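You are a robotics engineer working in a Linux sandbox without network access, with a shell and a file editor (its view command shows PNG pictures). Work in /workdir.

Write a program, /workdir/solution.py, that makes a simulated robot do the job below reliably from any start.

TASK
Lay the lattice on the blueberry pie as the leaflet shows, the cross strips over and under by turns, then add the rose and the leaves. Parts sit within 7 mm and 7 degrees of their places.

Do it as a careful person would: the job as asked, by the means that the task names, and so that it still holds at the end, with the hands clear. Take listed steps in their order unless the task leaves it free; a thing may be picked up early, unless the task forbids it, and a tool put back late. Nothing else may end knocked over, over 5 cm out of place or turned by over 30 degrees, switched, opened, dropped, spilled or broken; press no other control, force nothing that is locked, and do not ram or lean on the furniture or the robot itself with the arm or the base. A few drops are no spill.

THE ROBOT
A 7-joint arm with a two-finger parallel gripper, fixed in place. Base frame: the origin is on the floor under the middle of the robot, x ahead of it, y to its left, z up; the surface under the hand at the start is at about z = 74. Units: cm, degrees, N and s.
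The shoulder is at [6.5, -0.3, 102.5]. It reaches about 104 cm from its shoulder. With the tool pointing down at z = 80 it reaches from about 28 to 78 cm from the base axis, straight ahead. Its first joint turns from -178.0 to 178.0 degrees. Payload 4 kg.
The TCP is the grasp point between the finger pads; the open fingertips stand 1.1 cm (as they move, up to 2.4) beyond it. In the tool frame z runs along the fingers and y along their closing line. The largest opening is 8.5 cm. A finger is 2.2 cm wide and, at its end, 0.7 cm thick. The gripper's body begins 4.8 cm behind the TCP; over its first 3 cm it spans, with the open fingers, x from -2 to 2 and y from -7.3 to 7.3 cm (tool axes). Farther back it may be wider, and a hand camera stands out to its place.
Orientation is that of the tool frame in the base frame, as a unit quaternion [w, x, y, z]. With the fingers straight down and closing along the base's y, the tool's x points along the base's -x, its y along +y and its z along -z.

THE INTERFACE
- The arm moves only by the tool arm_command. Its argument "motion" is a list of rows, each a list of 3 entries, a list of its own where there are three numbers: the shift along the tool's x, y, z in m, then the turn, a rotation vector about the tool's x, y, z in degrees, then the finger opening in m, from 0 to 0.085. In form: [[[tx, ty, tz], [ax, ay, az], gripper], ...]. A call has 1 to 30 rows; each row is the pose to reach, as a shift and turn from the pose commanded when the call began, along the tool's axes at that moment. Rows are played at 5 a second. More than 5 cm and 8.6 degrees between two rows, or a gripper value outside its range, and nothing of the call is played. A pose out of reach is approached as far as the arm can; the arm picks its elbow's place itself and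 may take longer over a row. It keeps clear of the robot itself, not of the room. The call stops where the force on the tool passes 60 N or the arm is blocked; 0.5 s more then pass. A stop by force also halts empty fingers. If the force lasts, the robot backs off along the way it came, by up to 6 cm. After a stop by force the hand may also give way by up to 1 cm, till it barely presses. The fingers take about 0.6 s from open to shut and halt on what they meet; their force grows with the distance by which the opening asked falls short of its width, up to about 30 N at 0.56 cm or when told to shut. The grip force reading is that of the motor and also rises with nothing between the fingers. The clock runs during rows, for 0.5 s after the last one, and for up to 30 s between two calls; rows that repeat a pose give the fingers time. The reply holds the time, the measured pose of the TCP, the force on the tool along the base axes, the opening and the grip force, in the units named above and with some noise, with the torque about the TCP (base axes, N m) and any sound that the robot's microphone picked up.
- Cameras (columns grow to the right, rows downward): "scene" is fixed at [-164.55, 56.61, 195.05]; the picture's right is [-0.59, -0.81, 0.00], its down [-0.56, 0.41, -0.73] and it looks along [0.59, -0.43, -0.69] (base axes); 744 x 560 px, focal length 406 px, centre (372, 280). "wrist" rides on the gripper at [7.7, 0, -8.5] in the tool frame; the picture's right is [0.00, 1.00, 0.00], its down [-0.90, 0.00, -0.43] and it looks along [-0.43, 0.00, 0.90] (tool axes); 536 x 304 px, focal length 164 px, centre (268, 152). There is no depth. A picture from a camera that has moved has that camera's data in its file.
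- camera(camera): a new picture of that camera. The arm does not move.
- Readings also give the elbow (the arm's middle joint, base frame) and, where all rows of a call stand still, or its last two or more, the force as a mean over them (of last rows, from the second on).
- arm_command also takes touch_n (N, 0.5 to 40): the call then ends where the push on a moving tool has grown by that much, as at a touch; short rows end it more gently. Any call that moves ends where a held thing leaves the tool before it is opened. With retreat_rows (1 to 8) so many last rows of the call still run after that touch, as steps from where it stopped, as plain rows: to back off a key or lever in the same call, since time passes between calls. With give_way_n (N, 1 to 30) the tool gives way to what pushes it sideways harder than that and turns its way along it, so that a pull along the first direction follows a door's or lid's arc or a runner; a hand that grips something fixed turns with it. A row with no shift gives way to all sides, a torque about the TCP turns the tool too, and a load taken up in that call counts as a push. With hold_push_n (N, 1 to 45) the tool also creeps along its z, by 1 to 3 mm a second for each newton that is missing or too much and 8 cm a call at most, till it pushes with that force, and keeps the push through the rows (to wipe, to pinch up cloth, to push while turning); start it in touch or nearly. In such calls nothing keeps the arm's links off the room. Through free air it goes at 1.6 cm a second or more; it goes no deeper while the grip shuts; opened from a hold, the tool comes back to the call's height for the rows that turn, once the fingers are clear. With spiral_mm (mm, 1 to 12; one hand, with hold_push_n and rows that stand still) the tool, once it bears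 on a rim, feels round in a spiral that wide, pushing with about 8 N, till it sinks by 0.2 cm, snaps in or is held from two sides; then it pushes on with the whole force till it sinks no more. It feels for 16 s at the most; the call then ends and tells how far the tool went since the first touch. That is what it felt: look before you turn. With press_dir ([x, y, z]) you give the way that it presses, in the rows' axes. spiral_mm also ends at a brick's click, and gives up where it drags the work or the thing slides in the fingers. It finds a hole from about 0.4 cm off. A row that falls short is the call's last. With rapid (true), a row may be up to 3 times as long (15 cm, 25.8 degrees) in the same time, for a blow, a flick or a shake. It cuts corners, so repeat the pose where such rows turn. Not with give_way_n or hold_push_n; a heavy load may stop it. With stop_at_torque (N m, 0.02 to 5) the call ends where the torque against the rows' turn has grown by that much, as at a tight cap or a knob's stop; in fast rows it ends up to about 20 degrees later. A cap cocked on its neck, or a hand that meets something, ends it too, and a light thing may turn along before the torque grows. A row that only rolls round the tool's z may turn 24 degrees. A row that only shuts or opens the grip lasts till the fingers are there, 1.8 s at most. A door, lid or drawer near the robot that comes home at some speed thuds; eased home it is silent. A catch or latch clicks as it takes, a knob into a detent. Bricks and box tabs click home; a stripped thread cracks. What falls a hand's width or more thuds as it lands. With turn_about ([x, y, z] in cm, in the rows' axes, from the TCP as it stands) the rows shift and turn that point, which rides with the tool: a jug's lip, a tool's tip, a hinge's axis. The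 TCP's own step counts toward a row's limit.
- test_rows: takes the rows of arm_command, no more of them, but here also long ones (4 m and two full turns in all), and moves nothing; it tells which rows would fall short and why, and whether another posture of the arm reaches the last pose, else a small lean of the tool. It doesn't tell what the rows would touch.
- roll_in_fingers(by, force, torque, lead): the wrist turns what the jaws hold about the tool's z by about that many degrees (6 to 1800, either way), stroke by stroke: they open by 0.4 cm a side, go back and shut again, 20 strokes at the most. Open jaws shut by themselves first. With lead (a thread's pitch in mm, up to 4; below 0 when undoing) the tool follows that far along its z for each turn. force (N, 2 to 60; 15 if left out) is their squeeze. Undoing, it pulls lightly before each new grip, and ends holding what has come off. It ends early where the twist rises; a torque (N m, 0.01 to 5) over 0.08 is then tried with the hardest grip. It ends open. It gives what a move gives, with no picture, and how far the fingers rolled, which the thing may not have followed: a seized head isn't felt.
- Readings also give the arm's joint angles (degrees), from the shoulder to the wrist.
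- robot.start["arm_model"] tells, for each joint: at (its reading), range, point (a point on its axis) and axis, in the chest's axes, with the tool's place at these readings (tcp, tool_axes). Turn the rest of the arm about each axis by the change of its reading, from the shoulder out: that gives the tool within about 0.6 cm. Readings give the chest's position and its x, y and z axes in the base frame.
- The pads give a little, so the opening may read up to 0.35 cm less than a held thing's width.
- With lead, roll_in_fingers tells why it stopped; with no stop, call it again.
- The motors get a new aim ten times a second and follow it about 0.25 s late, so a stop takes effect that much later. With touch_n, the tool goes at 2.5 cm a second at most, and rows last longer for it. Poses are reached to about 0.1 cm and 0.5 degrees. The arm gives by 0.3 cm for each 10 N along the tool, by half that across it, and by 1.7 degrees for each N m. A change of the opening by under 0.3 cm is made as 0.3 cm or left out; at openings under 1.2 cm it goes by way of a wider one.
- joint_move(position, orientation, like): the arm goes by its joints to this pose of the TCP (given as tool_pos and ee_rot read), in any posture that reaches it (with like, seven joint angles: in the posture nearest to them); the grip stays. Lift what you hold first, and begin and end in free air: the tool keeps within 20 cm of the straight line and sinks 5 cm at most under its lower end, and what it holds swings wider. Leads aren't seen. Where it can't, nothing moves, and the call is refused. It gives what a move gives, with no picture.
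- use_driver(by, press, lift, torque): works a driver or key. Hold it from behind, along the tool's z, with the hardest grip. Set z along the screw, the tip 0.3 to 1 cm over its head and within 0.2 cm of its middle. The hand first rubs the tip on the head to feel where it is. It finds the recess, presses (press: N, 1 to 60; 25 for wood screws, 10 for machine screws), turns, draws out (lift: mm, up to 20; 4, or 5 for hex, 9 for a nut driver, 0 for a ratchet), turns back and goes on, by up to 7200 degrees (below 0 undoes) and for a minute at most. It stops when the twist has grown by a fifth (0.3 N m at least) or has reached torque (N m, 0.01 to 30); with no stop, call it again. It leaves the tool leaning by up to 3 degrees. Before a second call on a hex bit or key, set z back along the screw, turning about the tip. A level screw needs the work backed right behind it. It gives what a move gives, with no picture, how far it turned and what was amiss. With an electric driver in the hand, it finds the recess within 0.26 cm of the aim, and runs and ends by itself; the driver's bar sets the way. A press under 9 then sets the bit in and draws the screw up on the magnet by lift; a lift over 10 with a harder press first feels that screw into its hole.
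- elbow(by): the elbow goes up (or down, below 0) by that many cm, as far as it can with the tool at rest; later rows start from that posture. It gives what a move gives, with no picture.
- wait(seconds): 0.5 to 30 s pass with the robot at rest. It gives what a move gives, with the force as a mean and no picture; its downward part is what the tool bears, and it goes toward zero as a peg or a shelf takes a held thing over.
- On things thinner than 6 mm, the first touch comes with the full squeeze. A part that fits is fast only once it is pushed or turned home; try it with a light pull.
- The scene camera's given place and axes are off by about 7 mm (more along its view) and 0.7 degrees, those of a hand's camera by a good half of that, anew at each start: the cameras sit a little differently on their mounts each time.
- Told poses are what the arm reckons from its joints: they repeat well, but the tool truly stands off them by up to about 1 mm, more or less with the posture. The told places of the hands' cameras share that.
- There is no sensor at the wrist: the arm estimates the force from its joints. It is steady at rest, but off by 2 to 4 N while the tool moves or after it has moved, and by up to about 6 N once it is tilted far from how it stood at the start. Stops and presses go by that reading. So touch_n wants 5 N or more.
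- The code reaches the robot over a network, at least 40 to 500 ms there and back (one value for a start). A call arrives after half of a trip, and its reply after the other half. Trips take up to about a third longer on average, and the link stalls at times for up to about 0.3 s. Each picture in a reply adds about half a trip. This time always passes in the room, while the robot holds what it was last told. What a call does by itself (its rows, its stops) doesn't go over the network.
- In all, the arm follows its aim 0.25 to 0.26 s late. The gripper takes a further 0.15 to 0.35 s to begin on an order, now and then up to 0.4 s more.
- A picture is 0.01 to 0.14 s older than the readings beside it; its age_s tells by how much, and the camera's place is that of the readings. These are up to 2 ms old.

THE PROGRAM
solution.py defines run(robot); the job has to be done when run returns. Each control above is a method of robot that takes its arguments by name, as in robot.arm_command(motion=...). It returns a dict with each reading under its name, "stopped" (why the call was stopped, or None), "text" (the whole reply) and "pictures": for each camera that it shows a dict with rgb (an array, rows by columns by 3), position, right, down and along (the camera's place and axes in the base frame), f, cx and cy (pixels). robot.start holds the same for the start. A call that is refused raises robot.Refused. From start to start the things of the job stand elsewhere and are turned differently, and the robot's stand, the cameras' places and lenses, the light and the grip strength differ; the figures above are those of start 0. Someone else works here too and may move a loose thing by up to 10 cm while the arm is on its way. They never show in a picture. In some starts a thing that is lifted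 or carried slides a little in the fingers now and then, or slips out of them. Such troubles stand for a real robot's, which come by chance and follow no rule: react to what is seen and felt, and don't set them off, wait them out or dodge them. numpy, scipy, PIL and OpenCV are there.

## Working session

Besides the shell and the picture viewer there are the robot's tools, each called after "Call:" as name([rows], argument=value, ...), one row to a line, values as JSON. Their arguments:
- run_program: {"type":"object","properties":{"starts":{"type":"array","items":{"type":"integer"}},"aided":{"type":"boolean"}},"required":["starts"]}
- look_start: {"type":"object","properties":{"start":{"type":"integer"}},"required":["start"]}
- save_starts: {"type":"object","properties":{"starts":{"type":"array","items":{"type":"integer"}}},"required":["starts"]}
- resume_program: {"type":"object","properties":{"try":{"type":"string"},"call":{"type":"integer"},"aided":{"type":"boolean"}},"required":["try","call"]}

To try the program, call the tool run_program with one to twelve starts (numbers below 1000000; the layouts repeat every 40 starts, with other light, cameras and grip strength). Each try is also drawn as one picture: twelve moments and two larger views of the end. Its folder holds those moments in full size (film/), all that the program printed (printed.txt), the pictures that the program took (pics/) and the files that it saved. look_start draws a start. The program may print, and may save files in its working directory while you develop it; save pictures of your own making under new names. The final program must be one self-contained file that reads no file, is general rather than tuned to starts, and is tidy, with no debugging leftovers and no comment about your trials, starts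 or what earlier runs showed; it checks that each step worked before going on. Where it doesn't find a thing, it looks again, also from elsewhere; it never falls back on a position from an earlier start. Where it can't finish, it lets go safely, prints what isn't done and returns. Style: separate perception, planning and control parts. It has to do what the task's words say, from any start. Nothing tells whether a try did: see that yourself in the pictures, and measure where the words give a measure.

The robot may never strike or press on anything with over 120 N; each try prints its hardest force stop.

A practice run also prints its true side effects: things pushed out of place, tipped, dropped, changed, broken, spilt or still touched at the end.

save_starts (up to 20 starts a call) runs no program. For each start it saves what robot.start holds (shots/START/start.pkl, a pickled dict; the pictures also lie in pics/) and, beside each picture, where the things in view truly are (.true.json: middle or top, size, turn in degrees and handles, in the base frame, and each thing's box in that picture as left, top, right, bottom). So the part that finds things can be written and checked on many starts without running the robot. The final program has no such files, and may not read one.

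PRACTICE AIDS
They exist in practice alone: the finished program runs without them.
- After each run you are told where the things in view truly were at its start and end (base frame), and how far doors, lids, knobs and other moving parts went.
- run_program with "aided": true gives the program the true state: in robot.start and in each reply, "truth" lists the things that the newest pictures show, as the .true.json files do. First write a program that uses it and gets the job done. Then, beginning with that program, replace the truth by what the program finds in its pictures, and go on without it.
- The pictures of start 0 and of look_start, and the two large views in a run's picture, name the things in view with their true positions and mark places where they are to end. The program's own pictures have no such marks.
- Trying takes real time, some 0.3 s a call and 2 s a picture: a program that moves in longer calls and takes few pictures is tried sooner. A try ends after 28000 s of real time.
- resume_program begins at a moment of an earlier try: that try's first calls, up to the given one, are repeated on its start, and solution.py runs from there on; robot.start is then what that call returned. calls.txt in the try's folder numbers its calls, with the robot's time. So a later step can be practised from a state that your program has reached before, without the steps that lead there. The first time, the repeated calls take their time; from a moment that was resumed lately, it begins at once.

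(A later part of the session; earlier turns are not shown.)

```bash
cd /workdir && wc -l src/*.py && cat src/a_head.py src/b_perc.py
```

```text
  199 src/a_head.py
  370 src/b_perc.py
  245 src/c_plan.py
   95 src/d_ctl.py
   47 src/e_base.py
  303 src/e_job.py
   46 src/f_base.py
    8 src/f_leaflet.py
   47 src/f_now.py
   90 src/z_dev.py
 1450 total
"""Lay a lattice, a rose and six leaves on the blueberry pie, as its leaflet shows.

Lengths are in cm and angles in degrees, in the robot's base frame unless noted. The pose of a
thing is [x, y, z, yaw, pitch, roll], taken at the middle of its top face, x along its length.
"""
import copy
import itertools
from dataclasses import dataclass, field

import cv2
import numpy as np
from scipy.ndimage import gaussian_filter1d
from scipy.spatial.transform import Rotation

# ======================================================================================
# Geometry of the workplace, the things and the hand
# ======================================================================================

TABLE_Z = 74.0
PLATE_Z = TABLE_Z + 0.3       # the racks' base plates
RAIL_Z = TABLE_Z + 1.0        # their rails, on which strips and leaves wait
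CRUST_Z = TABLE_Z + 4.8
HANDLE_Z = TABLE_Z + 4.04
CRUST_RADIUS = 12.76
FILLING_RADIUS = 10.9
SHOULDER = np.array([6.0, 0.0, 102.5])
UP = np.array([0.0, 0.0, 1.0])


def wrap(angle, period=360.0):
    return (angle + period / 2) % period - period / 2


def direction(angle):
    return np.array([np.cos(np.radians(angle)), np.sin(np.radians(angle)), 0.0])


def direction_grid(angles):
    return np.stack([np.cos(np.radians(angles)), np.sin(np.radians(angles))], axis=-1)


def distance(a, b):
    """Level distance between two points or poses."""
    return np.hypot(a[0] - b[0], a[1] - b[1])


def azimuth(point):
    return np.degrees(np.arctan2(point[1] - SHOULDER[1], point[0] - SHOULDER[0]))


def axes_of(pose):
    return Rotation.from_euler("ZYX", pose[3:], degrees=True).as_matrix()


def pose_of(position, axes):
    return np.r_[position, Rotation.from_matrix(axes).as_euler("ZYX", degrees=True)]


def flat_pose(x, y, z, yaw):
    return np.array([x, y, z, yaw, 0.0, 0.0])


def to_world(pose, points):
    return np.asarray(points) @ axes_of(pose).T + pose[:3]


def to_local(pose, points):
    return (np.asarray(points) - pose[:3]) @ axes_of(pose)


def fingertip_reach(opening):
    """How far the fingertips stand beyond the TCP; they swing on an arc as the jaws shut."""
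    return np.interp(opening, [0.0, 1.0, 2.2, 3.6, 5.0, 6.5, 8.5], [2.4, 2.42, 2.39, 2.29, 2.09, 1.76, 1.1])


def hand_boxes(opening):
    """Corners of the boxes that enclose the fingers, their links and the palm, in the tool's axes."""
    tip, half = fingertip_reach(opening), opening / 2
    boxes = [(1.1, half, half + 0.8, tip - 1.5, tip),
             (1.3, half, half + 1.6, tip - 4.6, tip - 1.3),
             (1.7, half, half + 2.4, tip - 6.0, tip - 3.8),
             (1.2, half, half + 3.9, tip - 6.5, tip - 4.0),
             (2.0, max(half - 0.5, 0.9), 7.5, -6.5, tip - 5.8),
             (2.0, 0.0, 3.0, -7.0, -5.1)]
    return np.array([[[a, side * b, c] for a in (-x, x) for b in (y0, y1) for c in (z0, z1)]
                     for x, y0, y1, z0, z1 in boxes for side in (1, -1)])


@dataclass(frozen=True, eq=False)
class Rim:
    """A run of edge points on a thing's top face, with their outward normals."""
    points: np.ndarray
    normals: np.ndarray
    colour: str               # the colour channel that falls across this edge
    wall: float               # height of the side face under it
    wall_shows: bool = False  # whether that face has the top's colour in this channel


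def make_rim(xy, normals, colour, wall, z=0.0, wall_shows=False):
    xy, normals = np.asarray(xy, float), np.broadcast_to(np.asarray(normals, float), np.shape(xy))
    return Rim(np.c_[xy, np.full(len(xy), z)], np.c_[normals, np.zeros(len(xy))], colour, wall, wall_shows)


def straight_rim(a, b, colour, wall, z=0.0, spacing=0.27):
    """Edge from a to b, going counter-clockwise round the thing."""
    a, b = np.array(a, float), np.array(b, float)
    length = np.linalg.norm(b - a)
    return make_rim(np.linspace(a, b, int(length / spacing) + 1), np.array([b[1] - a[1], a[0] - b[0]]) / length,
                    colour, wall, z)


@dataclass(frozen=True, eq=False)
class Kind:
    name: str
    length: float
    width: float
    height: float
    colour: str
    rims: tuple
    contour: np.ndarray

    @property
    def is_strip(self):
        return self.length > 10

    @property
    def is_round(self):
        return self.length == self.width


def strip_kind(name, length):
    x, y = length / 2, 1.07
    rims = (straight_rim((0.3 - x, -y), (x - 0.3, -y), "dough", 0.5),
            straight_rim((x - 0.3, y), (0.3 - x, y), "dough", 0.5),
            straight_rim((x, -0.75), (x, 0.75), "dough", 0.5, spacing=0.16),
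            straight_rim((-x, 0.75), (-x, -0.75), "dough", 0.5, spacing=0.16))
    return Kind(name, length, 2.2, 0.5, "dough", rims, np.array([[x, y, 0], [-x, y, 0], [-x, -y, 0], [x, -y, 0]]))


def leaf_kind():
    x = np.linspace(-1.95, 1.95, 28)
    y, normals = 1.17 * (1 - (x / 2.1) ** 2), direction_grid(90 - np.degrees(np.arctan(2.34 * x / 2.1 ** 2)))
    rims = tuple(make_rim(np.c_[x, y] * side, normals * side, "glaze", 0.5, wall_shows=True) for side in (1, -1))
    return Kind("leaf", 4.2, 2.4, 0.5, "glaze", rims, np.vstack([rim.points for rim in rims]))


def rose_kind():
    normals = direction_grid(np.arange(0, 360, 8))
    rim = make_rim(1.45 * normals, normals, "glaze", 1.0, z=-0.1, wall_shows=True)
    return Kind("rose", 3.0, 3.0, 1.4, "glaze", (rim,), rim.points)


def pie_kind():
    """The crimped edge of the crust, then the three edges of each handle; x runs through the handles."""
    angles = np.arange(0, 360, 1.43)
    crimp = np.radians(36 * angles)
    radius, slope = CRUST_RADIUS - 0.15 * np.cos(crimp), np.degrees(np.arctan(0.36 * np.sin(crimp)))
    rims = [make_rim(radius[:, None] * direction_grid(angles), direction_grid(angles - slope), "dough", 0.1, -0.27)]
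    for s in (1, -1):
        for a, b, spacing in (((13.5, -3.52), (14.8, -3.07), 0.1), ((14.8, 3.07), (13.5, 3.52), 0.1),
                              ((15.72, -1.8), (15.72, 1.8), 0.25)):
            rims.append(straight_rim(s * np.array(a), s * np.array(b), "teal", 0.2, HANDLE_Z - CRUST_Z, spacing))
    return Kind("pie", 31.6, 26.2, 4.8, "dough", tuple(rims), rims[0].points[::8])


LONG, SHORT = strip_kind("long strip", 23.5), strip_kind("short strip", 17.5)
LEAF, ROSE, PIE = leaf_kind(), rose_kind(), pie_kind()


@dataclass(eq=False)
class Thing:
    kind: Kind
    pose: np.ndarray

    def blocks(self, margin):
        """Convex sets of points that together enclose the thing's pastry, grown by the margin."""
        if self.kind is PIE:
            ring = [radius * direction(angle) for angle in range(0, 361, 10)
                    for radius in (FILLING_RADIUS - margin, CRUST_RADIUS + margin)]
            return [to_world(self.pose, ring[k:k + 4]) for k in range(0, 72, 2)]
        outline = self.kind.contour * [1 + 2 * margin / self.kind.length, 1 + 2 * margin / self.kind.width, 0]
        return [to_world(self.pose, np.vstack([outline, outline - self.kind.height * UP]))]

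    def top_under(self, points, margin):
        """Height of the thing's top below each point, and 0 beside it."""
        x, y, z = to_local(self.pose, np.c_[points[:, :2], np.full(len(points), self.pose[2])]).T
        over = (np.abs(x) < self.kind.length / 2 + margin) & (np.abs(y) < self.kind.width / 2 + margin)
        if self.kind is PIE:
            radius = np.hypot(x, y) - margin
            dish = (radius < self.kind.width / 2) | over & (np.abs(y) < 4)
            return np.select([radius < CRUST_RADIUS + 0.15, dish], [CRUST_Z, HANDLE_Z])
        return over * (self.pose[2] - z)


def ground_under(points, things, floor, margin):
    """Height of the highest thing, or else of the floor, below each point."""
    return np.max([np.full(len(points), floor)] + [thing.top_under(points, margin) for thing in things], axis=0)


# ======================================================================================
# Perception
# ======================================================================================

@dataclass
class Camera:
    """What is learnt about the wrist camera: the error of its mount and its colour cast."""
    mount: np.ndarray = field(default_factory=lambda: np.zeros(6))  # shift and turn, in its own axes
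    gains: np.ndarray = field(default_factory=lambda: np.ones(3))


class View:
    """One wrist picture, with the pose of the hand that took it."""

    def __init__(self, picture, camera, tool_position, tool_axes, opening):
        self.camera, self.tool_position, self.tool_axes, self.opening = camera, tool_position, tool_axes, opening
        self.rgb = np.asarray(picture["rgb"], np.float32)
        self.told_position = np.array(picture["position"], float)
        self.told_axes = np.array([picture["right"], picture["down"], picture["along"]], float).T
        self.focal, self.centre = picture["f"], np.array([picture["cx"], picture["cy"]]) - 0.5
        self.refresh()

    def refresh(self):
        """Work out the colour channels and the hand's mask with what is now known of the camera."""
        r, g, b = np.moveaxis(self.rgb * self.camera.gains.astype(np.float32), -1, 0)
        self.channels = {"dough": r - 0.8 * b, "glaze": r - 1.25 * b, "teal": (g + b) / 2 - r,
                         "warmth": 200 * (r - b) / (r + b + 30), "light": (r + g + b) / 3}
        self.clear = np.pad(np.ones(np.subtract(r.shape, 4), np.float32), 2)
        for wider in (0.1, 0.5):
            self._blank((hand_boxes(self.opening + wider) + [0, 0, 0.1]) @ self.tool_axes.T + self.tool_position)

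    def _blank(self, blocks):
        for block in blocks:
            pixels = np.round(np.clip(self.project(block), -9999, 9999)).astype(np.int32)
            cv2.fillConvexPoly(self.clear, cv2.convexHull(pixels), 0)

    def without(self, things):
        """This view with known things blanked out, so that they cannot be taken for the one sought."""
        view = copy.copy(self)
        view.clear = self.clear.copy()
        view._blank([block for thing in things for block in thing.blocks(0.2)])
        return view

    def frame(self, mount=None):
        mount = self.camera.mount if mount is None else mount
        return (self.told_position + self.told_axes @ mount[:3],
                self.told_axes @ Rotation.from_rotvec(mount[3:], degrees=True).as_matrix())

    def project(self, points, mount=None):
        position, axes = self.frame(mount)
        local = (points - position) @ axes
        return self.centre + self.focal * local[..., :2] / np.maximum(local[..., 2:], 0.5)

    def sample(self, image, pixels):
        flat = np.clip(pixels, -9, 9999).astype(np.float32).reshape(len(pixels), -1, 2)
        return cv2.remap(image, flat, None, cv2.INTER_LINEAR).reshape(pixels.shape[:-1])


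class Plan:
    """A square patch of a level plane, onto which pictures are laid flat."""

    def __init__(self, centre, z, half_size, cell):
        self.cell = cell
        steps = np.arange(-int(half_size / cell), int(half_size / cell) + 1) * cell
        x, y = np.meshgrid(centre[0] + steps, centre[1] + steps)
        self.points = np.stack([x, y, np.full_like(x, z)], axis=-1)

    def lay(self, view, image):
        """The image on this plane, and where it is seen."""
        pixels = view.project(self.points)
        return view.sample(image, pixels), view.sample(view.clear, pixels) > 0.99


@dataclass
class Edges:
    """Where a view shows the edge points of a thing."""
    view: View
    points: np.ndarray   # in the thing's axes
    pixels: np.ndarray
    normals: np.ndarray  # in the picture
    scale: np.ndarray    # pixels per cm across the edge
    in_sight: int        # how many points could be looked for

    def misfit(self, pose, mount=None):
        """Distance in cm of each edge from where that pose would put it."""
        offsets = self.view.project(to_world(pose, self.points), mount) - self.pixels
        return np.sum(offsets * self.normals, axis=1) / self.scale

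    @property
    def noise(self):
        return np.hypot(0.06, 0.4 / self.scale)

    def agreeing(self, pose):
        return np.sum(np.abs(self.misfit(pose)) < 2.2 * self.noise)


LEAST_STEP = 14.0  # the weakest fall of colour that counts as an edge


def trace_edges(view, kind, pose, reach):
    """Search across each rim, up to reach either way, for the fall of its colour."""
    eye, axes = to_local(pose, view.frame()[0]), axes_of(pose)
    steps = np.arange(-int(reach * 32) - 8, int(reach * 32) + 9) * 0.5
    found, in_sight = [], 0
    for rim in kind.rims:
        points, sight = rim.points.copy(), eye - rim.points
        wall = np.sum(sight * rim.normals, axis=1) / np.abs(sight[:, 2]) * rim.wall
        if rim.wall_shows:
            points[wall > 0, 2] -= rim.wall
        world, outward = to_world(pose, points), rim.normals @ axes.T
        pixels = view.project(world)
        tangents = view.project(world + 0.05 * np.cross(axes[:, 2], outward)) - pixels
        tangents /= np.linalg.norm(tangents, axis=1, keepdims=True) + 1e-9
        normals = tangents[:, ::-1] * [1, -1]
        scale = np.sum((view.project(world + 0.05 * outward) - pixels) * normals, axis=1) / 0.05
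        normals, scale = normals * np.sign(scale)[:, None], np.maximum(np.abs(scale), 1e-3)
        line = pixels[:, None] + steps[:, None] * normals[:, None]
        profile = sum(view.sample(view.channels[rim.colour], line + k * tangents[:, None]) for k in (-1, 0, 1)) / 3
        fall = -gaussian_filter1d(profile, 2.0, axis=1, order=1, mode="nearest") * 6
        clear = gaussian_filter1d(view.sample(view.clear, line), 1.2, axis=1, mode="nearest") > 0.98
        usable = clear[:, len(steps) // 2] & (scale > 1.5) & (rim.wall_shows | (wall * scale < 1.0))
        span = np.maximum(reach * scale, 1.5)[:, None]
        peak = (fall > np.roll(fall, 1, axis=1)) & (fall >= np.roll(fall, -1, axis=1))
        merit = fall * (peak & clear & (np.abs(steps) <= span)) * (1 - 0.4 * (steps / span) ** 2)
        best, rows = np.clip(np.argmax(merit, axis=1), 1, len(steps) - 2), np.arange(len(points))
        before, top, after = (fall[rows, best + k] for k in (-1, 0, 1))
        offset = steps[best] + 0.25 * (before - after) / np.minimum(before - 2 * top + after, -1e-6)
        keep = usable & (merit[rows, best] > 0) & (top > LEAST_STEP)
        found.append([column[keep] for column in (points, pixels + offset[:, None] * normals, normals, scale)])
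        in_sight += usable.sum()
    return Edges(view, *(np.concatenate(column) for column in zip(*found)), in_sight)


def solve(residuals, start, spread, prior, softness, rounds):
    """Robust least squares; each unknown is held to its prior within its spread (0: fixed)."""
    values = np.array(start, float)
    free = np.flatnonzero(spread)
    stiffness = 1 / np.asarray(spread, float)[free] ** 2
    for _ in range(rounds):
        now = residuals(values)
        slopes = np.stack([(residuals(values + 1e-3 * np.eye(len(values))[i]) - now) / 1e-3 for i in free], axis=1)
        weighted = slopes.T / (1 + (now / softness) ** 2) ** 2
        normal = weighted @ slopes + np.diag(stiffness)
        values[free] -= np.linalg.solve(normal, weighted @ now + stiffness * (values - prior)[free])
    return values


@dataclass(eq=False)
class Fit(Thing):
    agreeing: int  # edge points that bear the pose out
    in_sight: int  # edge points that could be looked for

    @property
    def support(self):
        return self.agreeing / max(self.in_sight, 12)


def level_spread(kind):
    """How far a thing that lies level at a known height may be from the guess, in its own axes."""
    return np.array([3.0, 3.0, 0, 0 if kind.is_round else 15.0, 0, 0])


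def loose_spread(kind):
    """The same for a part that may lie at any height and slope."""
    return level_spread(kind) + [0, 0, 2.0, 0, 8.0 if kind.is_strip else 0, 0]


def fit_pose(views, kind, guess, spread):
    """Bring the outline of a thing onto its edges in the views, beginning at a guess."""
    along, across = direction(guess[3]), direction(guess[3] + 90)

    def changed(by):
        return guess + np.r_[by[0] * along + by[1] * across + by[2] * UP, by[3:]]

    change = np.zeros(6)
    for reach in (0.9, 0.5, 0.3):
        edges = [trace_edges(view, kind, changed(change), reach) for view in views]
        change = solve(lambda by: np.concatenate([e.misfit(changed(by)) / e.noise for e in edges]),
                       change, spread, np.zeros(6), softness=1.5 + 7 * reach, rounds=5)
    pose = changed(change)
    return Fit(kind, pose, sum(e.agreeing(pose) for e in edges), sum(e.in_sight for e in edges))


def agreement(view, thing):
    """The share of a thing's outline that the view shows where its pose puts it."""
    edges = trace_edges(view, thing.kind, thing.pose, 0.3)
    return edges.agreeing(thing.pose) / max(edges.in_sight, 1)


def is_gone(view, thing):
    """Whether the view has a thing's spot well in sight and shows that it has left."""
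    fit = fit_pose([view], thing.kind, thing.pose, level_spread(thing.kind))
    well_seen = fit.in_sight > 0.6 * sum(len(rim.points) for rim in thing.kind.rims)
    return well_seen and (fit.support < 0.4 or distance(fit.pose, thing.pose) > 1.0)


def guesses_in_depth(view, thing):
    """Poses at other heights and slopes that would look much the same in that view."""
    eye = view.frame()[0]
    sight = (thing.pose[:3] - eye) / (thing.pose[2] - eye[2])
    return [np.r_[thing.pose[:3] + rise * sight, thing.pose[3], pitch, 0]
            for rise in (0, -0.9, 0.9, -1.8, 1.8) for pitch in ((0, -11, 11) if thing.kind.is_strip else (0,))]


def end_overrun(view, kind, pose, end):
    """How far a strip's end (+1 or -1) lies beyond where the pose puts it; NaN where it isn't seen.

    Even on other dough the end shows, as the first sharp change of brightness on the way outward."""
    steps = np.arange(-4.5, 3.5, 0.04)
    lanes = np.broadcast_arrays(end * (kind.length / 2 + steps[:, None]), np.linspace(-0.8, 0.8, 11), 0.0)
    pixels = view.project(to_world(pose, np.stack(lanes, axis=-1)))
    light = np.log(view.sample(view.channels["light"], pixels) + 10).mean(axis=1)
    slope = np.abs(gaussian_filter1d(light, 2.0, order=1, mode="nearest")) / 0.04
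    seen = np.logical_and.accumulate(view.sample(view.clear, pixels).min(axis=1) > 0.99)
    peaks = np.flatnonzero((slope[:-3] > 0.38) & (slope[:-3] >= np.max([slope[1:-2], slope[2:-1]], axis=0)) & seen[3:])
    return steps[peaks[0]] if len(peaks) and peaks[0] > 5 else np.nan


def midrib_turn(view, pose):
    """The turn that brings a leaf's pose onto its dark midrib; 0 where that is too faint."""
    turns, along, across = np.arange(-12, 12.1, 0.5), np.linspace(-1.55, 1.55, 32), np.arange(-0.45, 0.46, 0.03)
    lines = (along[:, None] * direction_grid(turns)[:, None, None]
             + across[:, None, None] * direction_grid(turns + 90)[:, None, None])
    pixels = view.project(to_world(pose, np.pad(lines, [(0, 0)] * 3 + [(0, 1)])))
    light = view.sample(view.channels["light"], pixels).mean(axis=-1)
    darkness = (light[:, :-12] + light[:, 12:] - 2 * light[:, 6:-6]).max(axis=1)
    return turns[np.argmax(gaussian_filter1d(darkness, 2))] if darkness.max() > 12 else 0.0


def measure(views, kind, guesses, spread, others):
    """The best fit of a part among other things, sharpened by its ends or its midrib in the first view."""
    masked = [view.without([thing for thing in others if thing.kind.colour == kind.colour]) for view in views]
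    fit = max((fit_pose(masked, kind, guess, spread) for guess in guesses), key=lambda f: f.agreeing * f.support)
    if kind is LEAF:
        fit.pose[3] += midrib_turn(views[0], fit.pose)
    elif kind.is_strip:
        side = np.sign(to_local(fit.pose, views[0].frame()[0])[0])
        near, far = (end_overrun(views[0], kind, fit.pose, end) for end in (side, -side))
        if abs(near + far) > 4.5:  # a strip of the other length
            return Fit(kind, fit.pose, 0, fit.in_sight)
        shift = (near - far) / 2 if abs(near + far) < 0.5 else -far if np.isnan(near) else near
        fit.pose[:3] = to_world(fit.pose, [side * np.nan_to_num(shift), 0, 0])
        if abs(shift) > 0.3:
            fit = fit_pose(masked, kind, fit.pose, spread * [0, 1, 1, 1, 1, 1])
    return fit


def find_in_hand(view, kind, expected, others):
    """Pose of a part that may have slid or sagged between the pads, or None where it is gone."""
    sliding = np.array([0 if kind.is_strip else 1.5, 0.03, 0, 0, 0, 0])  # a strip's slide shows only at its ends
    slides = (0,) if kind.is_strip else (0, -0.8, 0.8, -1.5, 1.5)
    slid = measure([view], kind, [expected + np.r_[by * direction(expected[3]), 0, 0, 0] for by in slides],
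                   sliding, others)
    pitches = (0, -8, 8, -16, 16) if kind.is_strip and slid.support < 0.6 else (0,)
    start = slid.pose if slid.support > 0.3 else expected
    sagged = measure([view], kind, [start + [0, 0, 0, 0, pitch, 0] for pitch in pitches],
                     sliding + [0, 0, 0.5, 0, 4.0 * kind.is_strip, 0], others)
    if sagged.support < 0.55 or abs(sagged.pose[2] - expected[2]) > 1.2:
        return None
    if slid.support < 0.6:
        return sagged.pose
    return slid.pose if distance(slid.pose, expected) > 0.3 or abs(slid.pose[3] - expected[3]) > 2.5 else expected


def calibrate(camera, views, things):
    """Find the error of the camera's mount, and the things' poses, that make the views agree."""
    values = np.concatenate([camera.mount] + [thing.pose for thing in things])
    spread = np.concatenate([[0.5, 0.5, 0.8, 0.5, 0.5, 0.5]] + [level_spread(thing.kind) for thing in things])
    prior = np.r_[np.zeros(6), values[6:]]
    slots = [slice(6 + 6 * i, 12 + 6 * i) for i in range(len(things))]
    for reach in (1.0, 0.7, 0.45, 0.3):
        edges = [(slot, trace_edges(view, thing.kind, values[slot], reach))
                 for slot, thing in zip(slots, things) for view in views]
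        values = solve(lambda v: np.concatenate([e.misfit(v[slot], v[:6]) / e.noise for slot, e in edges]),
                       values, spread, prior, softness=1.5 + 7 * reach, rounds=3)
        camera.mount = values[:6]
        for view in views:
            view.refresh()
    for slot, thing in zip(slots, things):
        thing.pose = values[slot]


def balance_colours(camera, view):
    """Set the gains so that the grey counter, most of the picture's mid tones, comes out neutral."""
    pixels = view.rgb[view.clear > 0]
    light = pixels.mean(axis=1)
    grey = pixels[(np.ptp(pixels, axis=1) < 0.2 * light) & (light > np.percentile(light, 45)) & (light < 235)]
    if len(grey) > 500:
        tint = np.median(grey / grey.mean(axis=1, keepdims=True), axis=0)
        camera.gains = np.clip(135 / np.median(grey), 0.75, 1.5) / tint
    view.refresh()


def masked_mean(image, seen, kernel):
    """Mean of the seen cells under the kernel at each place, and the share of it that is seen."""
    kernel = kernel.astype(np.float32) / kernel.sum()
    share = cv2.filter2D(seen.astype(np.float32), -1, kernel, borderType=cv2.BORDER_CONSTANT)
    total = cv2.filter2D(np.float32(image * seen), -1, kernel, borderType=cv2.BORDER_CONSTANT)
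    return total / np.maximum(share, 1e-3), share


def spot_pie(view):
    """Rough pose of the pie: a ring of dough round a dark filling, its yaw from the teal handles."""
    plan = Plan(view.tool_position, CRUST_Z, 60, 0.4)
    dough, seen = plan.lay(view, np.clip(view.channels["dough"], 0, 70))
    radius = np.hypot(*np.mgrid[-40:41, -40:41]) * plan.cell
    crust, crust_seen = masked_mean(dough, seen, (radius > FILLING_RADIUS) & (radius < CRUST_RADIUS))
    around, _ = masked_mean(dough, seen, (radius > CRUST_RADIUS + 0.3) & (radius < CRUST_RADIUS + 2))
    filling, _ = masked_mean(dough, seen, radius < FILLING_RADIUS - 0.5)
    score = (crust - 0.65 * around - 0.35 * filling) * np.minimum(crust_seen / 0.5, 1)
    best = np.unravel_index(np.argmax(score), score.shape)
    if score[best] < 20:
        return None
    centre = plan.points[best]
    angles = np.arange(360)
    ring = np.linspace(13.7, 15.2, 6)[:, None, None] * direction_grid(angles) + centre[:2]
    pixels = view.project(np.dstack([ring, np.full(ring.shape[:2], HANDLE_Z)]))
    teal = np.clip(view.sample(view.channels["teal"], pixels) - 8, 0, 25) * view.sample(view.clear, pixels)
    teal = gaussian_filter1d(teal.mean(axis=0).reshape(2, 180).sum(axis=0), 8, mode="wrap")
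    return flat_pose(*centre, float(np.argmax(teal)))


def likeness(view, colour):
    """For each pixel, from 0 to 1, how much it looks like pale dough or like glazed pastry."""
    warmth = cv2.GaussianBlur(view.channels["warmth"], (0, 0), 0.7)
    glazed = np.clip((warmth - 33) / 12, 0, 1)
    if colour == "glaze":
        return glazed
    return np.clip((view.channels["dough"] - 30) / 14, 0, 1) * np.clip((warmth - 1) / 6, 0, 1) * (1 - glazed)


def stencils(kind, yaw, cell):
    """Masks of a thing's face and of the margins beside it and beyond its ends."""
    size = int((kind.length / 2 + 2.0) / cell)
    grid = np.stack(np.mgrid[-size:size + 1, -size:size + 1][::-1], axis=-1) * cell
    along, across = grid @ direction_grid(yaw), grid @ direction_grid(yaw + 90)
    if kind.is_strip:
        beyond, beside = np.abs(along) - kind.length / 2, np.abs(across) - kind.width / 2
        end = (beyond > 0.3) & (beyond < 1.8) & (beside < -0.3)
        sides = (beyond < 0) & (beside > 0.4) & (beside < 1.2)
        return (beyond < 0) & (beside < -0.1), [sides, end & (along > 0), end & (along < 0)], [0.5, 0.25, 0.25]
    radius = np.hypot(along / kind.length, across / kind.width) * 2
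    return radius < 0.92, [(radius > 1.05) & (radius < 1.6)], [1.2]


def spot_parts(view, kinds, z, centre, radius, least_seen):
    """Things of these kinds, all of one colour, whose tops lie near height z; the likeliest first."""
    plan = Plan(centre, z, radius + kinds[0].length / 2 + 2, 0.3 if kinds[0].is_strip else 0.2)
    image, seen = plan.lay(view, likeness(view, kinds[0].colour))
    shapes = [(kind, yaw) for kind in kinds
              for yaw in np.arange(0, 180, 3 if kind.is_strip else 180 if kind.is_round else 15)]
    best, which = np.zeros(image.shape, np.float32), np.zeros(image.shape, int)
    for number, (kind, yaw) in enumerate(shapes):
        face, margins, weights = stencils(kind, yaw, plan.cell)
        score, share = masked_mean(image, seen, face)
        score = score - sum(w * masked_mean(image, seen, m)[0] for m, w in zip(margins, weights))
        score *= np.minimum(share / least_seen, 1) * (0.9 + 0.1 * share)
        which[score > best] = number
        best = np.maximum(best, score)
    best[np.linalg.norm(plan.points[..., :2] - centre[:2], axis=-1) > radius] = 0
    found = []
    while best.max() > 0.5 and len(found) < 20:
        index = np.unravel_index(np.argmax(best), best.shape)
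        kind, yaw = shapes[which[index]]
        found.append(Thing(kind, flat_pose(*plan.points[index], yaw)))
        local = np.abs(to_local(found[-1].pose, plan.points))
        best[(local[..., 0] < kind.length * 0.7) & (local[..., 1] < kind.width)] = 0
    return found
```

```bash
cd /workdir && cat src/c_plan.py src/d_ctl.py
```

```text
# ======================================================================================
# Planning
# ======================================================================================

@dataclass(frozen=True, eq=False)
class Place:
    """Where a part belongs, in the pie's axes; layer counts the strips that lie under it."""
    name: str
    kind: Kind
    x: float
    y: float
    yaw: float
    layer: int

    def pose(self, pie):
        middle = to_world(pie, [self.x, self.y, 0.5 * self.layer + self.kind.height])
        return flat_pose(*middle, pie[3] + self.yaw)

    def is_met(self, pose, pie, slack=1.0):
        """Whether a part at that pose sits well within the 7 mm and 7 degrees that are allowed."""
        target = self.pose(pie)
        turn = 0 if self.kind.is_round else abs(wrap(pose[3] - target[3], 180))
        return (distance(pose, target) < 0.42 * slack and abs(pose[2] - target[2]) < 0.5 * slack
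                and turn < (2.2 if self.kind.is_strip else 4.3) * slack)


def leaflet_places():
    """The leaflet's steps 2 to 6: the cross strips lie over three strips and under the two between them."""
    pitch = 4.4
    places = [Place("bottom strip", SHORT if i else LONG, i * pitch, 0, 90, 0) for i in (0, -2, 2)]
    places += [Place("cross strip", SHORT if abs(i) == 2 else LONG, 0, i * pitch, 0, 1) for i in (0, -1, 1, -2, 2)]
    places += [Place("top strip", LONG, i * pitch, 0, 90, 2) for i in (-1, 1)]
    places += [Place("rose", ROSE, 0, 0, 0, 2)]
    places += [Place("leaf", LEAF, i * pitch, j * pitch, np.degrees(np.arctan2(j, i)), 3)
               for j in (0, -1.5, 1.5) for i in (-1, 1)]
    return places


@dataclass(frozen=True, eq=False)
class Hand:
    """A pose of the tool: the camera looks toward heading, and tilt swings the fingers that way."""
    position: np.ndarray
    heading: float
    tilt: float = 0.0

    @property
    def axes(self):
        return Rotation.from_euler("ZY", [self.heading, 180 - self.tilt], degrees=True).as_matrix()

    @property
    def twist(self):
        """Turn of the wrist from the middle of its range, where the camera looks back at the robot."""
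        return wrap(self.heading - azimuth(self.position) - 180)

    @property
    def stretch(self):
        """Distance from the shoulder to the wrist."""
        return np.linalg.norm(self.position - 31.0 * self.axes[:, 2] - SHOULDER)

    def in_reach(self):
        return 25.0 < self.stretch < 72.8 and abs(self.twist) < 140

    def shifted(self, by):
        return Hand(self.position + by, self.heading, self.tilt)

    def at_height(self, z):
        return self.shifted((z - self.position[2]) * UP)

    def lack_of_room(self, openings, obstacles, floor, margin=0.35):
        """How far the hand has to rise for its fingers to work clear of the obstacles and the floor."""
        points = np.concatenate([hand_boxes(opening) for opening in openings])
        points = np.concatenate([points, (points[:, :4] + points[:, 4:]) / 2], axis=1).reshape(-1, 3)
        points = points @ self.axes.T + self.position
        return max(0.0, np.max(ground_under(points, obstacles, floor, margin) + TIP_CLEARANCE - points[:, 2]))

    def pose_in_hand(self, pose):
        return pose_of((pose[:3] - self.position) @ self.axes, self.axes.T @ axes_of(pose))

    def pose_in_world(self, pose):
        return pose_of(self.axes @ pose[:3] + self.position, self.axes @ axes_of(pose))


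def facing(pose, heading):
    """The same thing, described so that its x points within a quarter turn of that heading."""
    if abs(wrap(pose[3] - heading)) <= 90:
        return pose
    return pose_of(pose[:3], axes_of(pose) * [-1, -1, 1])


TIP_CLEARANCE = 0.07  # between the fingertips and whatever lies under them
CARRY = 2.5           # height of a carried part over its place
RELEASE = 0.9         # by how much the fingers open beyond a part's width to let it go
APPROACH = 1.6        # and to come down round it
TRAVEL_Z = 86.0       # the empty hand clears the finished pie at this height


def hover(kind, hand):
    """The pose over a grasp from which the camera sees the whole part."""
    return hand.shifted((8.5 if kind.is_strip else 5.5) * UP)


@dataclass(frozen=True, eq=False)
class Grasp:
    hand: Hand
    opening: float  # on the way down
    pinch: float    # holds the part with about a newton; a narrower one would dent or break it
    depth: float    # of the fingertips under the part's top


def pinching_hand(kind, pose, skew, lean, offset, depth):
    """The hand whose pads meet the part's sides that far from its middle, the fingertips that deep."""
    slant, touch = np.radians(abs(lean)), depth - 0.35 * min(kind.height, depth)
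    corner = (min(touch / max(np.tan(slant), 1e-6), 2.2 * np.cos(slant)) - touch * np.tan(slant)) / 2
    hand, side = Hand(np.zeros(3), pose[3] + skew, lean - pose[4]), 1 if lean > 0 else -1
    low_corner = to_world(pose, [-side * corner - offset, 0, -depth])
    return hand.shifted(low_corner - hand.axes @ [1.1 * side, 0, fingertip_reach(kind.width)])


def floor_under(part):
    return PLATE_Z if part.pose[2] - part.kind.height > TABLE_Z + 0.2 else TABLE_Z


def grasps(part, obstacles, offsets=(0.0,)):
    """Ways to pinch a part across its width at these distances from its middle, the best first.

    Parts hold best at their middle and with the fingertips past their underside. Far and very near ones
    need a leaning hand."""
    kind, options = part.kind, []
    depth = max(0.8, kind.height - 0.25)
    yaws = azimuth(part.pose) + np.arange(0, 360, 15) if kind.is_round else (part.pose[3], part.pose[3] + 180)
    leans = sorted(range(-60, 16, 3), key=abs)
    skews = (0, -8, 8, -15, 15) if kind is LEAF else (0,)
    for yaw, skew, offset in itertools.product(yaws, skews, offsets):
        pose = flat_pose(*part.pose[:3], yaw) if kind.is_round else facing(part.pose, yaw)
        hands = (pinching_hand(kind, pose, skew, lean, offset, depth) for lean in leans)
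        hand = next((hand for hand in hands if hand.in_reach() and hover(kind, hand).in_reach()), None)
        if hand is None:
            continue
        pinch = kind.width - (0.1 if kind.is_round else 0.09) + kind.width * (1 - np.cos(np.radians(skew)))
        for play in (APPROACH, 0.8, 0.45):
            rise = hand.lack_of_room((pinch, kind.width + play), obstacles, floor_under(part), margin=play / 4)
            if depth - rise > 0.25:
                cost = (abs(hand.tilt) + 2.5 * abs(skew) + 0.05 * abs(hand.twist) + 4 * abs(offset)
                        + 30 * rise + 3 / play)
                options.append((cost, Grasp(hand.shifted(rise * UP), kind.width + play, pinch, depth - rise)))
    return [grasp for _, grasp in sorted(options, key=lambda option: option[0])]


def held_pose(kind, pose, hand):
    """Pose of a part in the tool's axes once that hand has taken it."""
    return hand.pose_in_hand(flat_pose(*pose[:3], hand.heading) if kind.is_round else facing(pose, hand.heading))


def laying_hand(kind, held, target, obstacles):
    """The hand that sets a part, held at that pose in the tool's axes, over its target; or None."""
    length = axes_of(held)[:, 0]
    tilt = -np.degrees(np.arctan2(-length[2], -length[0]))
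    askew = Hand(np.zeros(3), 0, tilt).pose_in_world(held)[3]
    yaws = azimuth(target) + np.arange(0, 360, 15) if kind.is_round else (target[3], target[3] + 180)
    hands = [Hand(np.zeros(3), yaw - askew, tilt) for yaw in yaws]
    hands = [hand.shifted(target[:3] + 0.06 * UP - hand.axes @ held[:3]) for hand in hands]
    hands = [hand for hand in hands if hand.in_reach() and hover(kind, hand).in_reach()]
    if not hands:
        return None
    hand = min(hands, key=lambda hand: abs(hand.twist))
    return hand.shifted(hand.lack_of_room((kind.width, kind.width + RELEASE), obstacles, TABLE_Z) * UP)


def plan_grasp(part, target, obstacles):
    """The best grasp from which the part can also be laid on its target, or None."""
    for grasp in grasps(part, obstacles, (0.0, -0.7, 0.7, -1.3, 1.3) if part.kind.is_strip else (0.0,)):
        if laying_hand(part.kind, held_pose(part.kind, part.pose, grasp.hand), target, obstacles) is not None:
            return grasp
    return None


def settled(strip, shift, obstacles):
    """A strip after a level shift, resting on whatever is under it there; None if it would lean on an edge."""
    pose = flat_pose(*strip.pose[:3] + shift, strip.pose[3])
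    floor = min(RAIL_Z, strip.pose[2] - strip.kind.height)
    spine = np.linspace(-0.5, 0.5, 25)[:, None] * [strip.kind.length, 0, 0]
    left, middle, right = (ground_under(to_world(pose, spine + [0, y, 0]), obstacles, floor, -0.3).max()
                           for y in (1.4, 0.0, -1.4))
    pose[2] = middle + strip.kind.height
    return Thing(strip.kind, pose) if max(left, right) < middle + 0.15 else None


def plan_shove(strip, target, obstacles):
    """For a strip that is hemmed in at its middle: a hold nearer an end, and the least sideways shift
    after which it can be grasped; or None."""
    holds = grasps(strip, obstacles, np.linspace(-0.5, 0.5, 21) * (strip.kind.length - 0.6))
    for way, side in itertools.product(np.arange(0.6, 4.5, 0.2), (1, -1)):
        shift = way * side * direction(strip.pose[3] + 90)
        moved = settled(strip, shift, obstacles)
        if moved and moved.pose[2] < strip.pose[2] + 0.3 and plan_grasp(moved, target, obstacles):
            for hold in holds:
                if hold.hand.shifted(shift).lack_of_room((hold.opening,), obstacles, floor_under(strip), 0.1) < 0.05:
                    return hold, shift
    return None


def viewpoint(point, heading, height, tilt=0.0):
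    """A hand at that height from which the point is in view, drawn in till it is within reach."""
    hand = Hand(np.array([point[0], point[1], height]), heading, tilt)
    inward = -direction(azimuth(point))
    for _ in range(40):
        if hand.stretch >= 70:
            hand = hand.shifted(inward)
        elif np.linalg.norm((hand.position - SHOULDER)[:2]) < 28:
            hand = hand.shifted(-inward)
    return hand


def looking_hand(part, obstacles):
    """A pose for a close look at a part, over the grasp that it would get if nothing were in the way."""
    options = grasps(Thing(part.kind, flat_pose(*part.pose[:4])), [])
    if not options:
        return viewpoint(part.pose, azimuth(part.pose) + 180, TRAVEL_Z + 4, -30)
    hand = hover(part.kind, options[0].hand)
    return hand.shifted(hand.shifted(-2 * UP).lack_of_room((options[0].opening,), obstacles, TABLE_Z) * UP)


def side_step(hand):
    """A second pose beside a looking one, to judge heights by."""
    beside = [hand.shifted(6 * side * hand.axes[:, 1]).at_height(max(hand.position[2], TRAVEL_Z)) for side in (1, -1)]
    return min(beside, key=lambda other: abs(other.stretch - 50))


def overview(pie):
    """The pose from which the pie and both racks are in view."""
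    return viewpoint(to_world(pie, [0, 2, 0]), pie[3] + 90, 103)


def pie_viewpoints(pie):
    return [viewpoint(pie, pie[3] + turn, z, tilt) for turn, z, tilt in ((0, 90, -12), (90, 88, 0), (180, 90, -12))]


def lookouts(pie, hint):
    """Poses from which to search for a part: the overview, then closer ones, the nearest to the hint first."""
    spots = [hint[:3]] + sorted((to_world(pie, [x, 2, 0]) for x in (0, -17, 17, -34, 34)),
                                key=lambda spot: distance(spot, hint))
    return [overview(pie)] + [viewpoint(spot, azimuth(spot) + 180 + turn, 92, -12)
                              for k, spot in enumerate(spots) for turn in ((0, 70, -70) if k < 2 else (0,))]


# ======================================================================================
# Control
# ======================================================================================

class Trouble(Exception):
    """The job cannot go on."""


class Arm:
    """Moves the hand through absolute poses and takes pictures."""

    def __init__(self, robot):
        self.robot, self.camera, self.opening = robot, Camera(), 8.5
        self._read(robot.start, trust=1.0)

    def _read(self, reply, trust):
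        """Take in a reply. Rows count from the commanded pose, which is kept in step with the readings."""
        w, x, y, z = reply["ee_rot"]
        position, rotation = np.array(reply["tool_pos"], float), Rotation.from_quat([x, y, z, w])
        if trust == 1.0:
            self._aim, self._turn = position, rotation
        else:
            self._aim = self._aim + trust * (position - self._aim)
            self._turn = Rotation.from_rotvec(trust * (rotation * self._turn.inv()).as_rotvec()) * self._turn
        self.axes = rotation.as_matrix()
        self.hand = Hand(position, np.degrees(np.arctan2(-self.axes[0, 1], self.axes[1, 1])),
                         np.degrees(np.arctan2(-self.axes[2, 0], -self.axes[2, 2])))
        self.width = reply["gripper_width"]

    def unwind(self, hand):
        """Go to a pose in free air with the elbow up and the wrist in the middle of its range."""
        x, y, z, w = Rotation.from_matrix(hand.axes).as_quat()
        self._read(self.robot.joint_move(position=hand.position.tolist(), orientation=[w, x, y, z],
                                         like=[azimuth(hand.position), 25, 0, 90, 0, 65, hand.twist]), trust=1.0)

    def move(self, *goals, opening=None, step=4.0, **options):
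        """Pass through the goals in straight lines; tells whether the last one was reached."""
        self.opening = self.opening if opening is None else opening
        path, here = [], self.hand
        for goal in goals:
            turn = goal.twist - here.twist + wrap(azimuth(goal.position) - azimuth(here.position))
            shift, lean = goal.position - here.position, goal.tilt - here.tilt
            count = int(max(np.linalg.norm(shift) / step, np.hypot(turn, lean) / 7.5) + 0.97)
            path += [Hand(here.position + k * shift, here.heading + k * turn, here.tilt + k * lean)
                     for k in np.arange(1, count + 1) / max(count, 1)]
            here = goal
        path.append(here)
        for first in range(0, len(path), 22):
            if not self._play(path[first:first + 22], options):
                return False
        return np.linalg.norm(self.hand.position - here.position) < 0.5

    def _play(self, path, options):
        back = self._turn.inv()
        rows = [[(back.apply(hand.position - self._aim) / 100).tolist(),
                 (back * Rotation.from_matrix(hand.axes)).as_rotvec(degrees=True).tolist(),
                 self.opening / 100] for hand in path]
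        reply = self.robot.arm_command(motion=rows, **options)
        self._aim, self._turn = path[-1].position, Rotation.from_matrix(path[-1].axes)
        self._read(reply, trust=1.0 if reply["stopped"] else 0.3)
        return not reply["stopped"]

    def travel(self, goal, height=TRAVEL_Z, opening=None):
        """Go to the goal, keeping the TCP at that height or above while it moves sideways."""
        for turning_apart in (False, True):
            up = self.hand.at_height(max(height, self.hand.position[2]))
            over = goal.at_height(max(height, goal.position[2]))
            inner, outer = sorted((up, over), key=lambda hand: distance(hand.position, SHOULDER))
            turn = [Hand(inner.position, outer.heading, outer.tilt)] * turning_apart
            if self.move(up, *turn, over, goal, opening=opening):
                return
        raise Trouble("the arm is held up on its way")

    def lower(self, goal):
        """Line up over the goal and come down slowly; tells whether it got there without a touch."""
        near = goal.at_height(min(goal.position[2] + 1.5, self.hand.position[2]))
        return self.move(goal.at_height(self.hand.position[2]), near, step=3.0) and self.move(goal, step=0.5, touch_n=7)

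    def rise(self, by):
        self.move(self.hand.shifted(by * UP))

    def grip(self, opening):
        self.opening = opening
        self._read(self.robot.arm_command(motion=[[[0, 0, 0], [0, 0, 0], opening / 100]]), trust=0.0)

    def view_of(self, picture):
        return View(picture, self.camera, self.hand.position, self.axes, self.width)

    def look(self, hand=None, height=TRAVEL_Z, opening=None):
        """A picture from that pose, or from where the hand is."""
        if hand is not None:
            self.travel(hand, height, opening)
        return self.view_of(self.robot.camera(camera="wrist")["pictures"]["wrist"])
```

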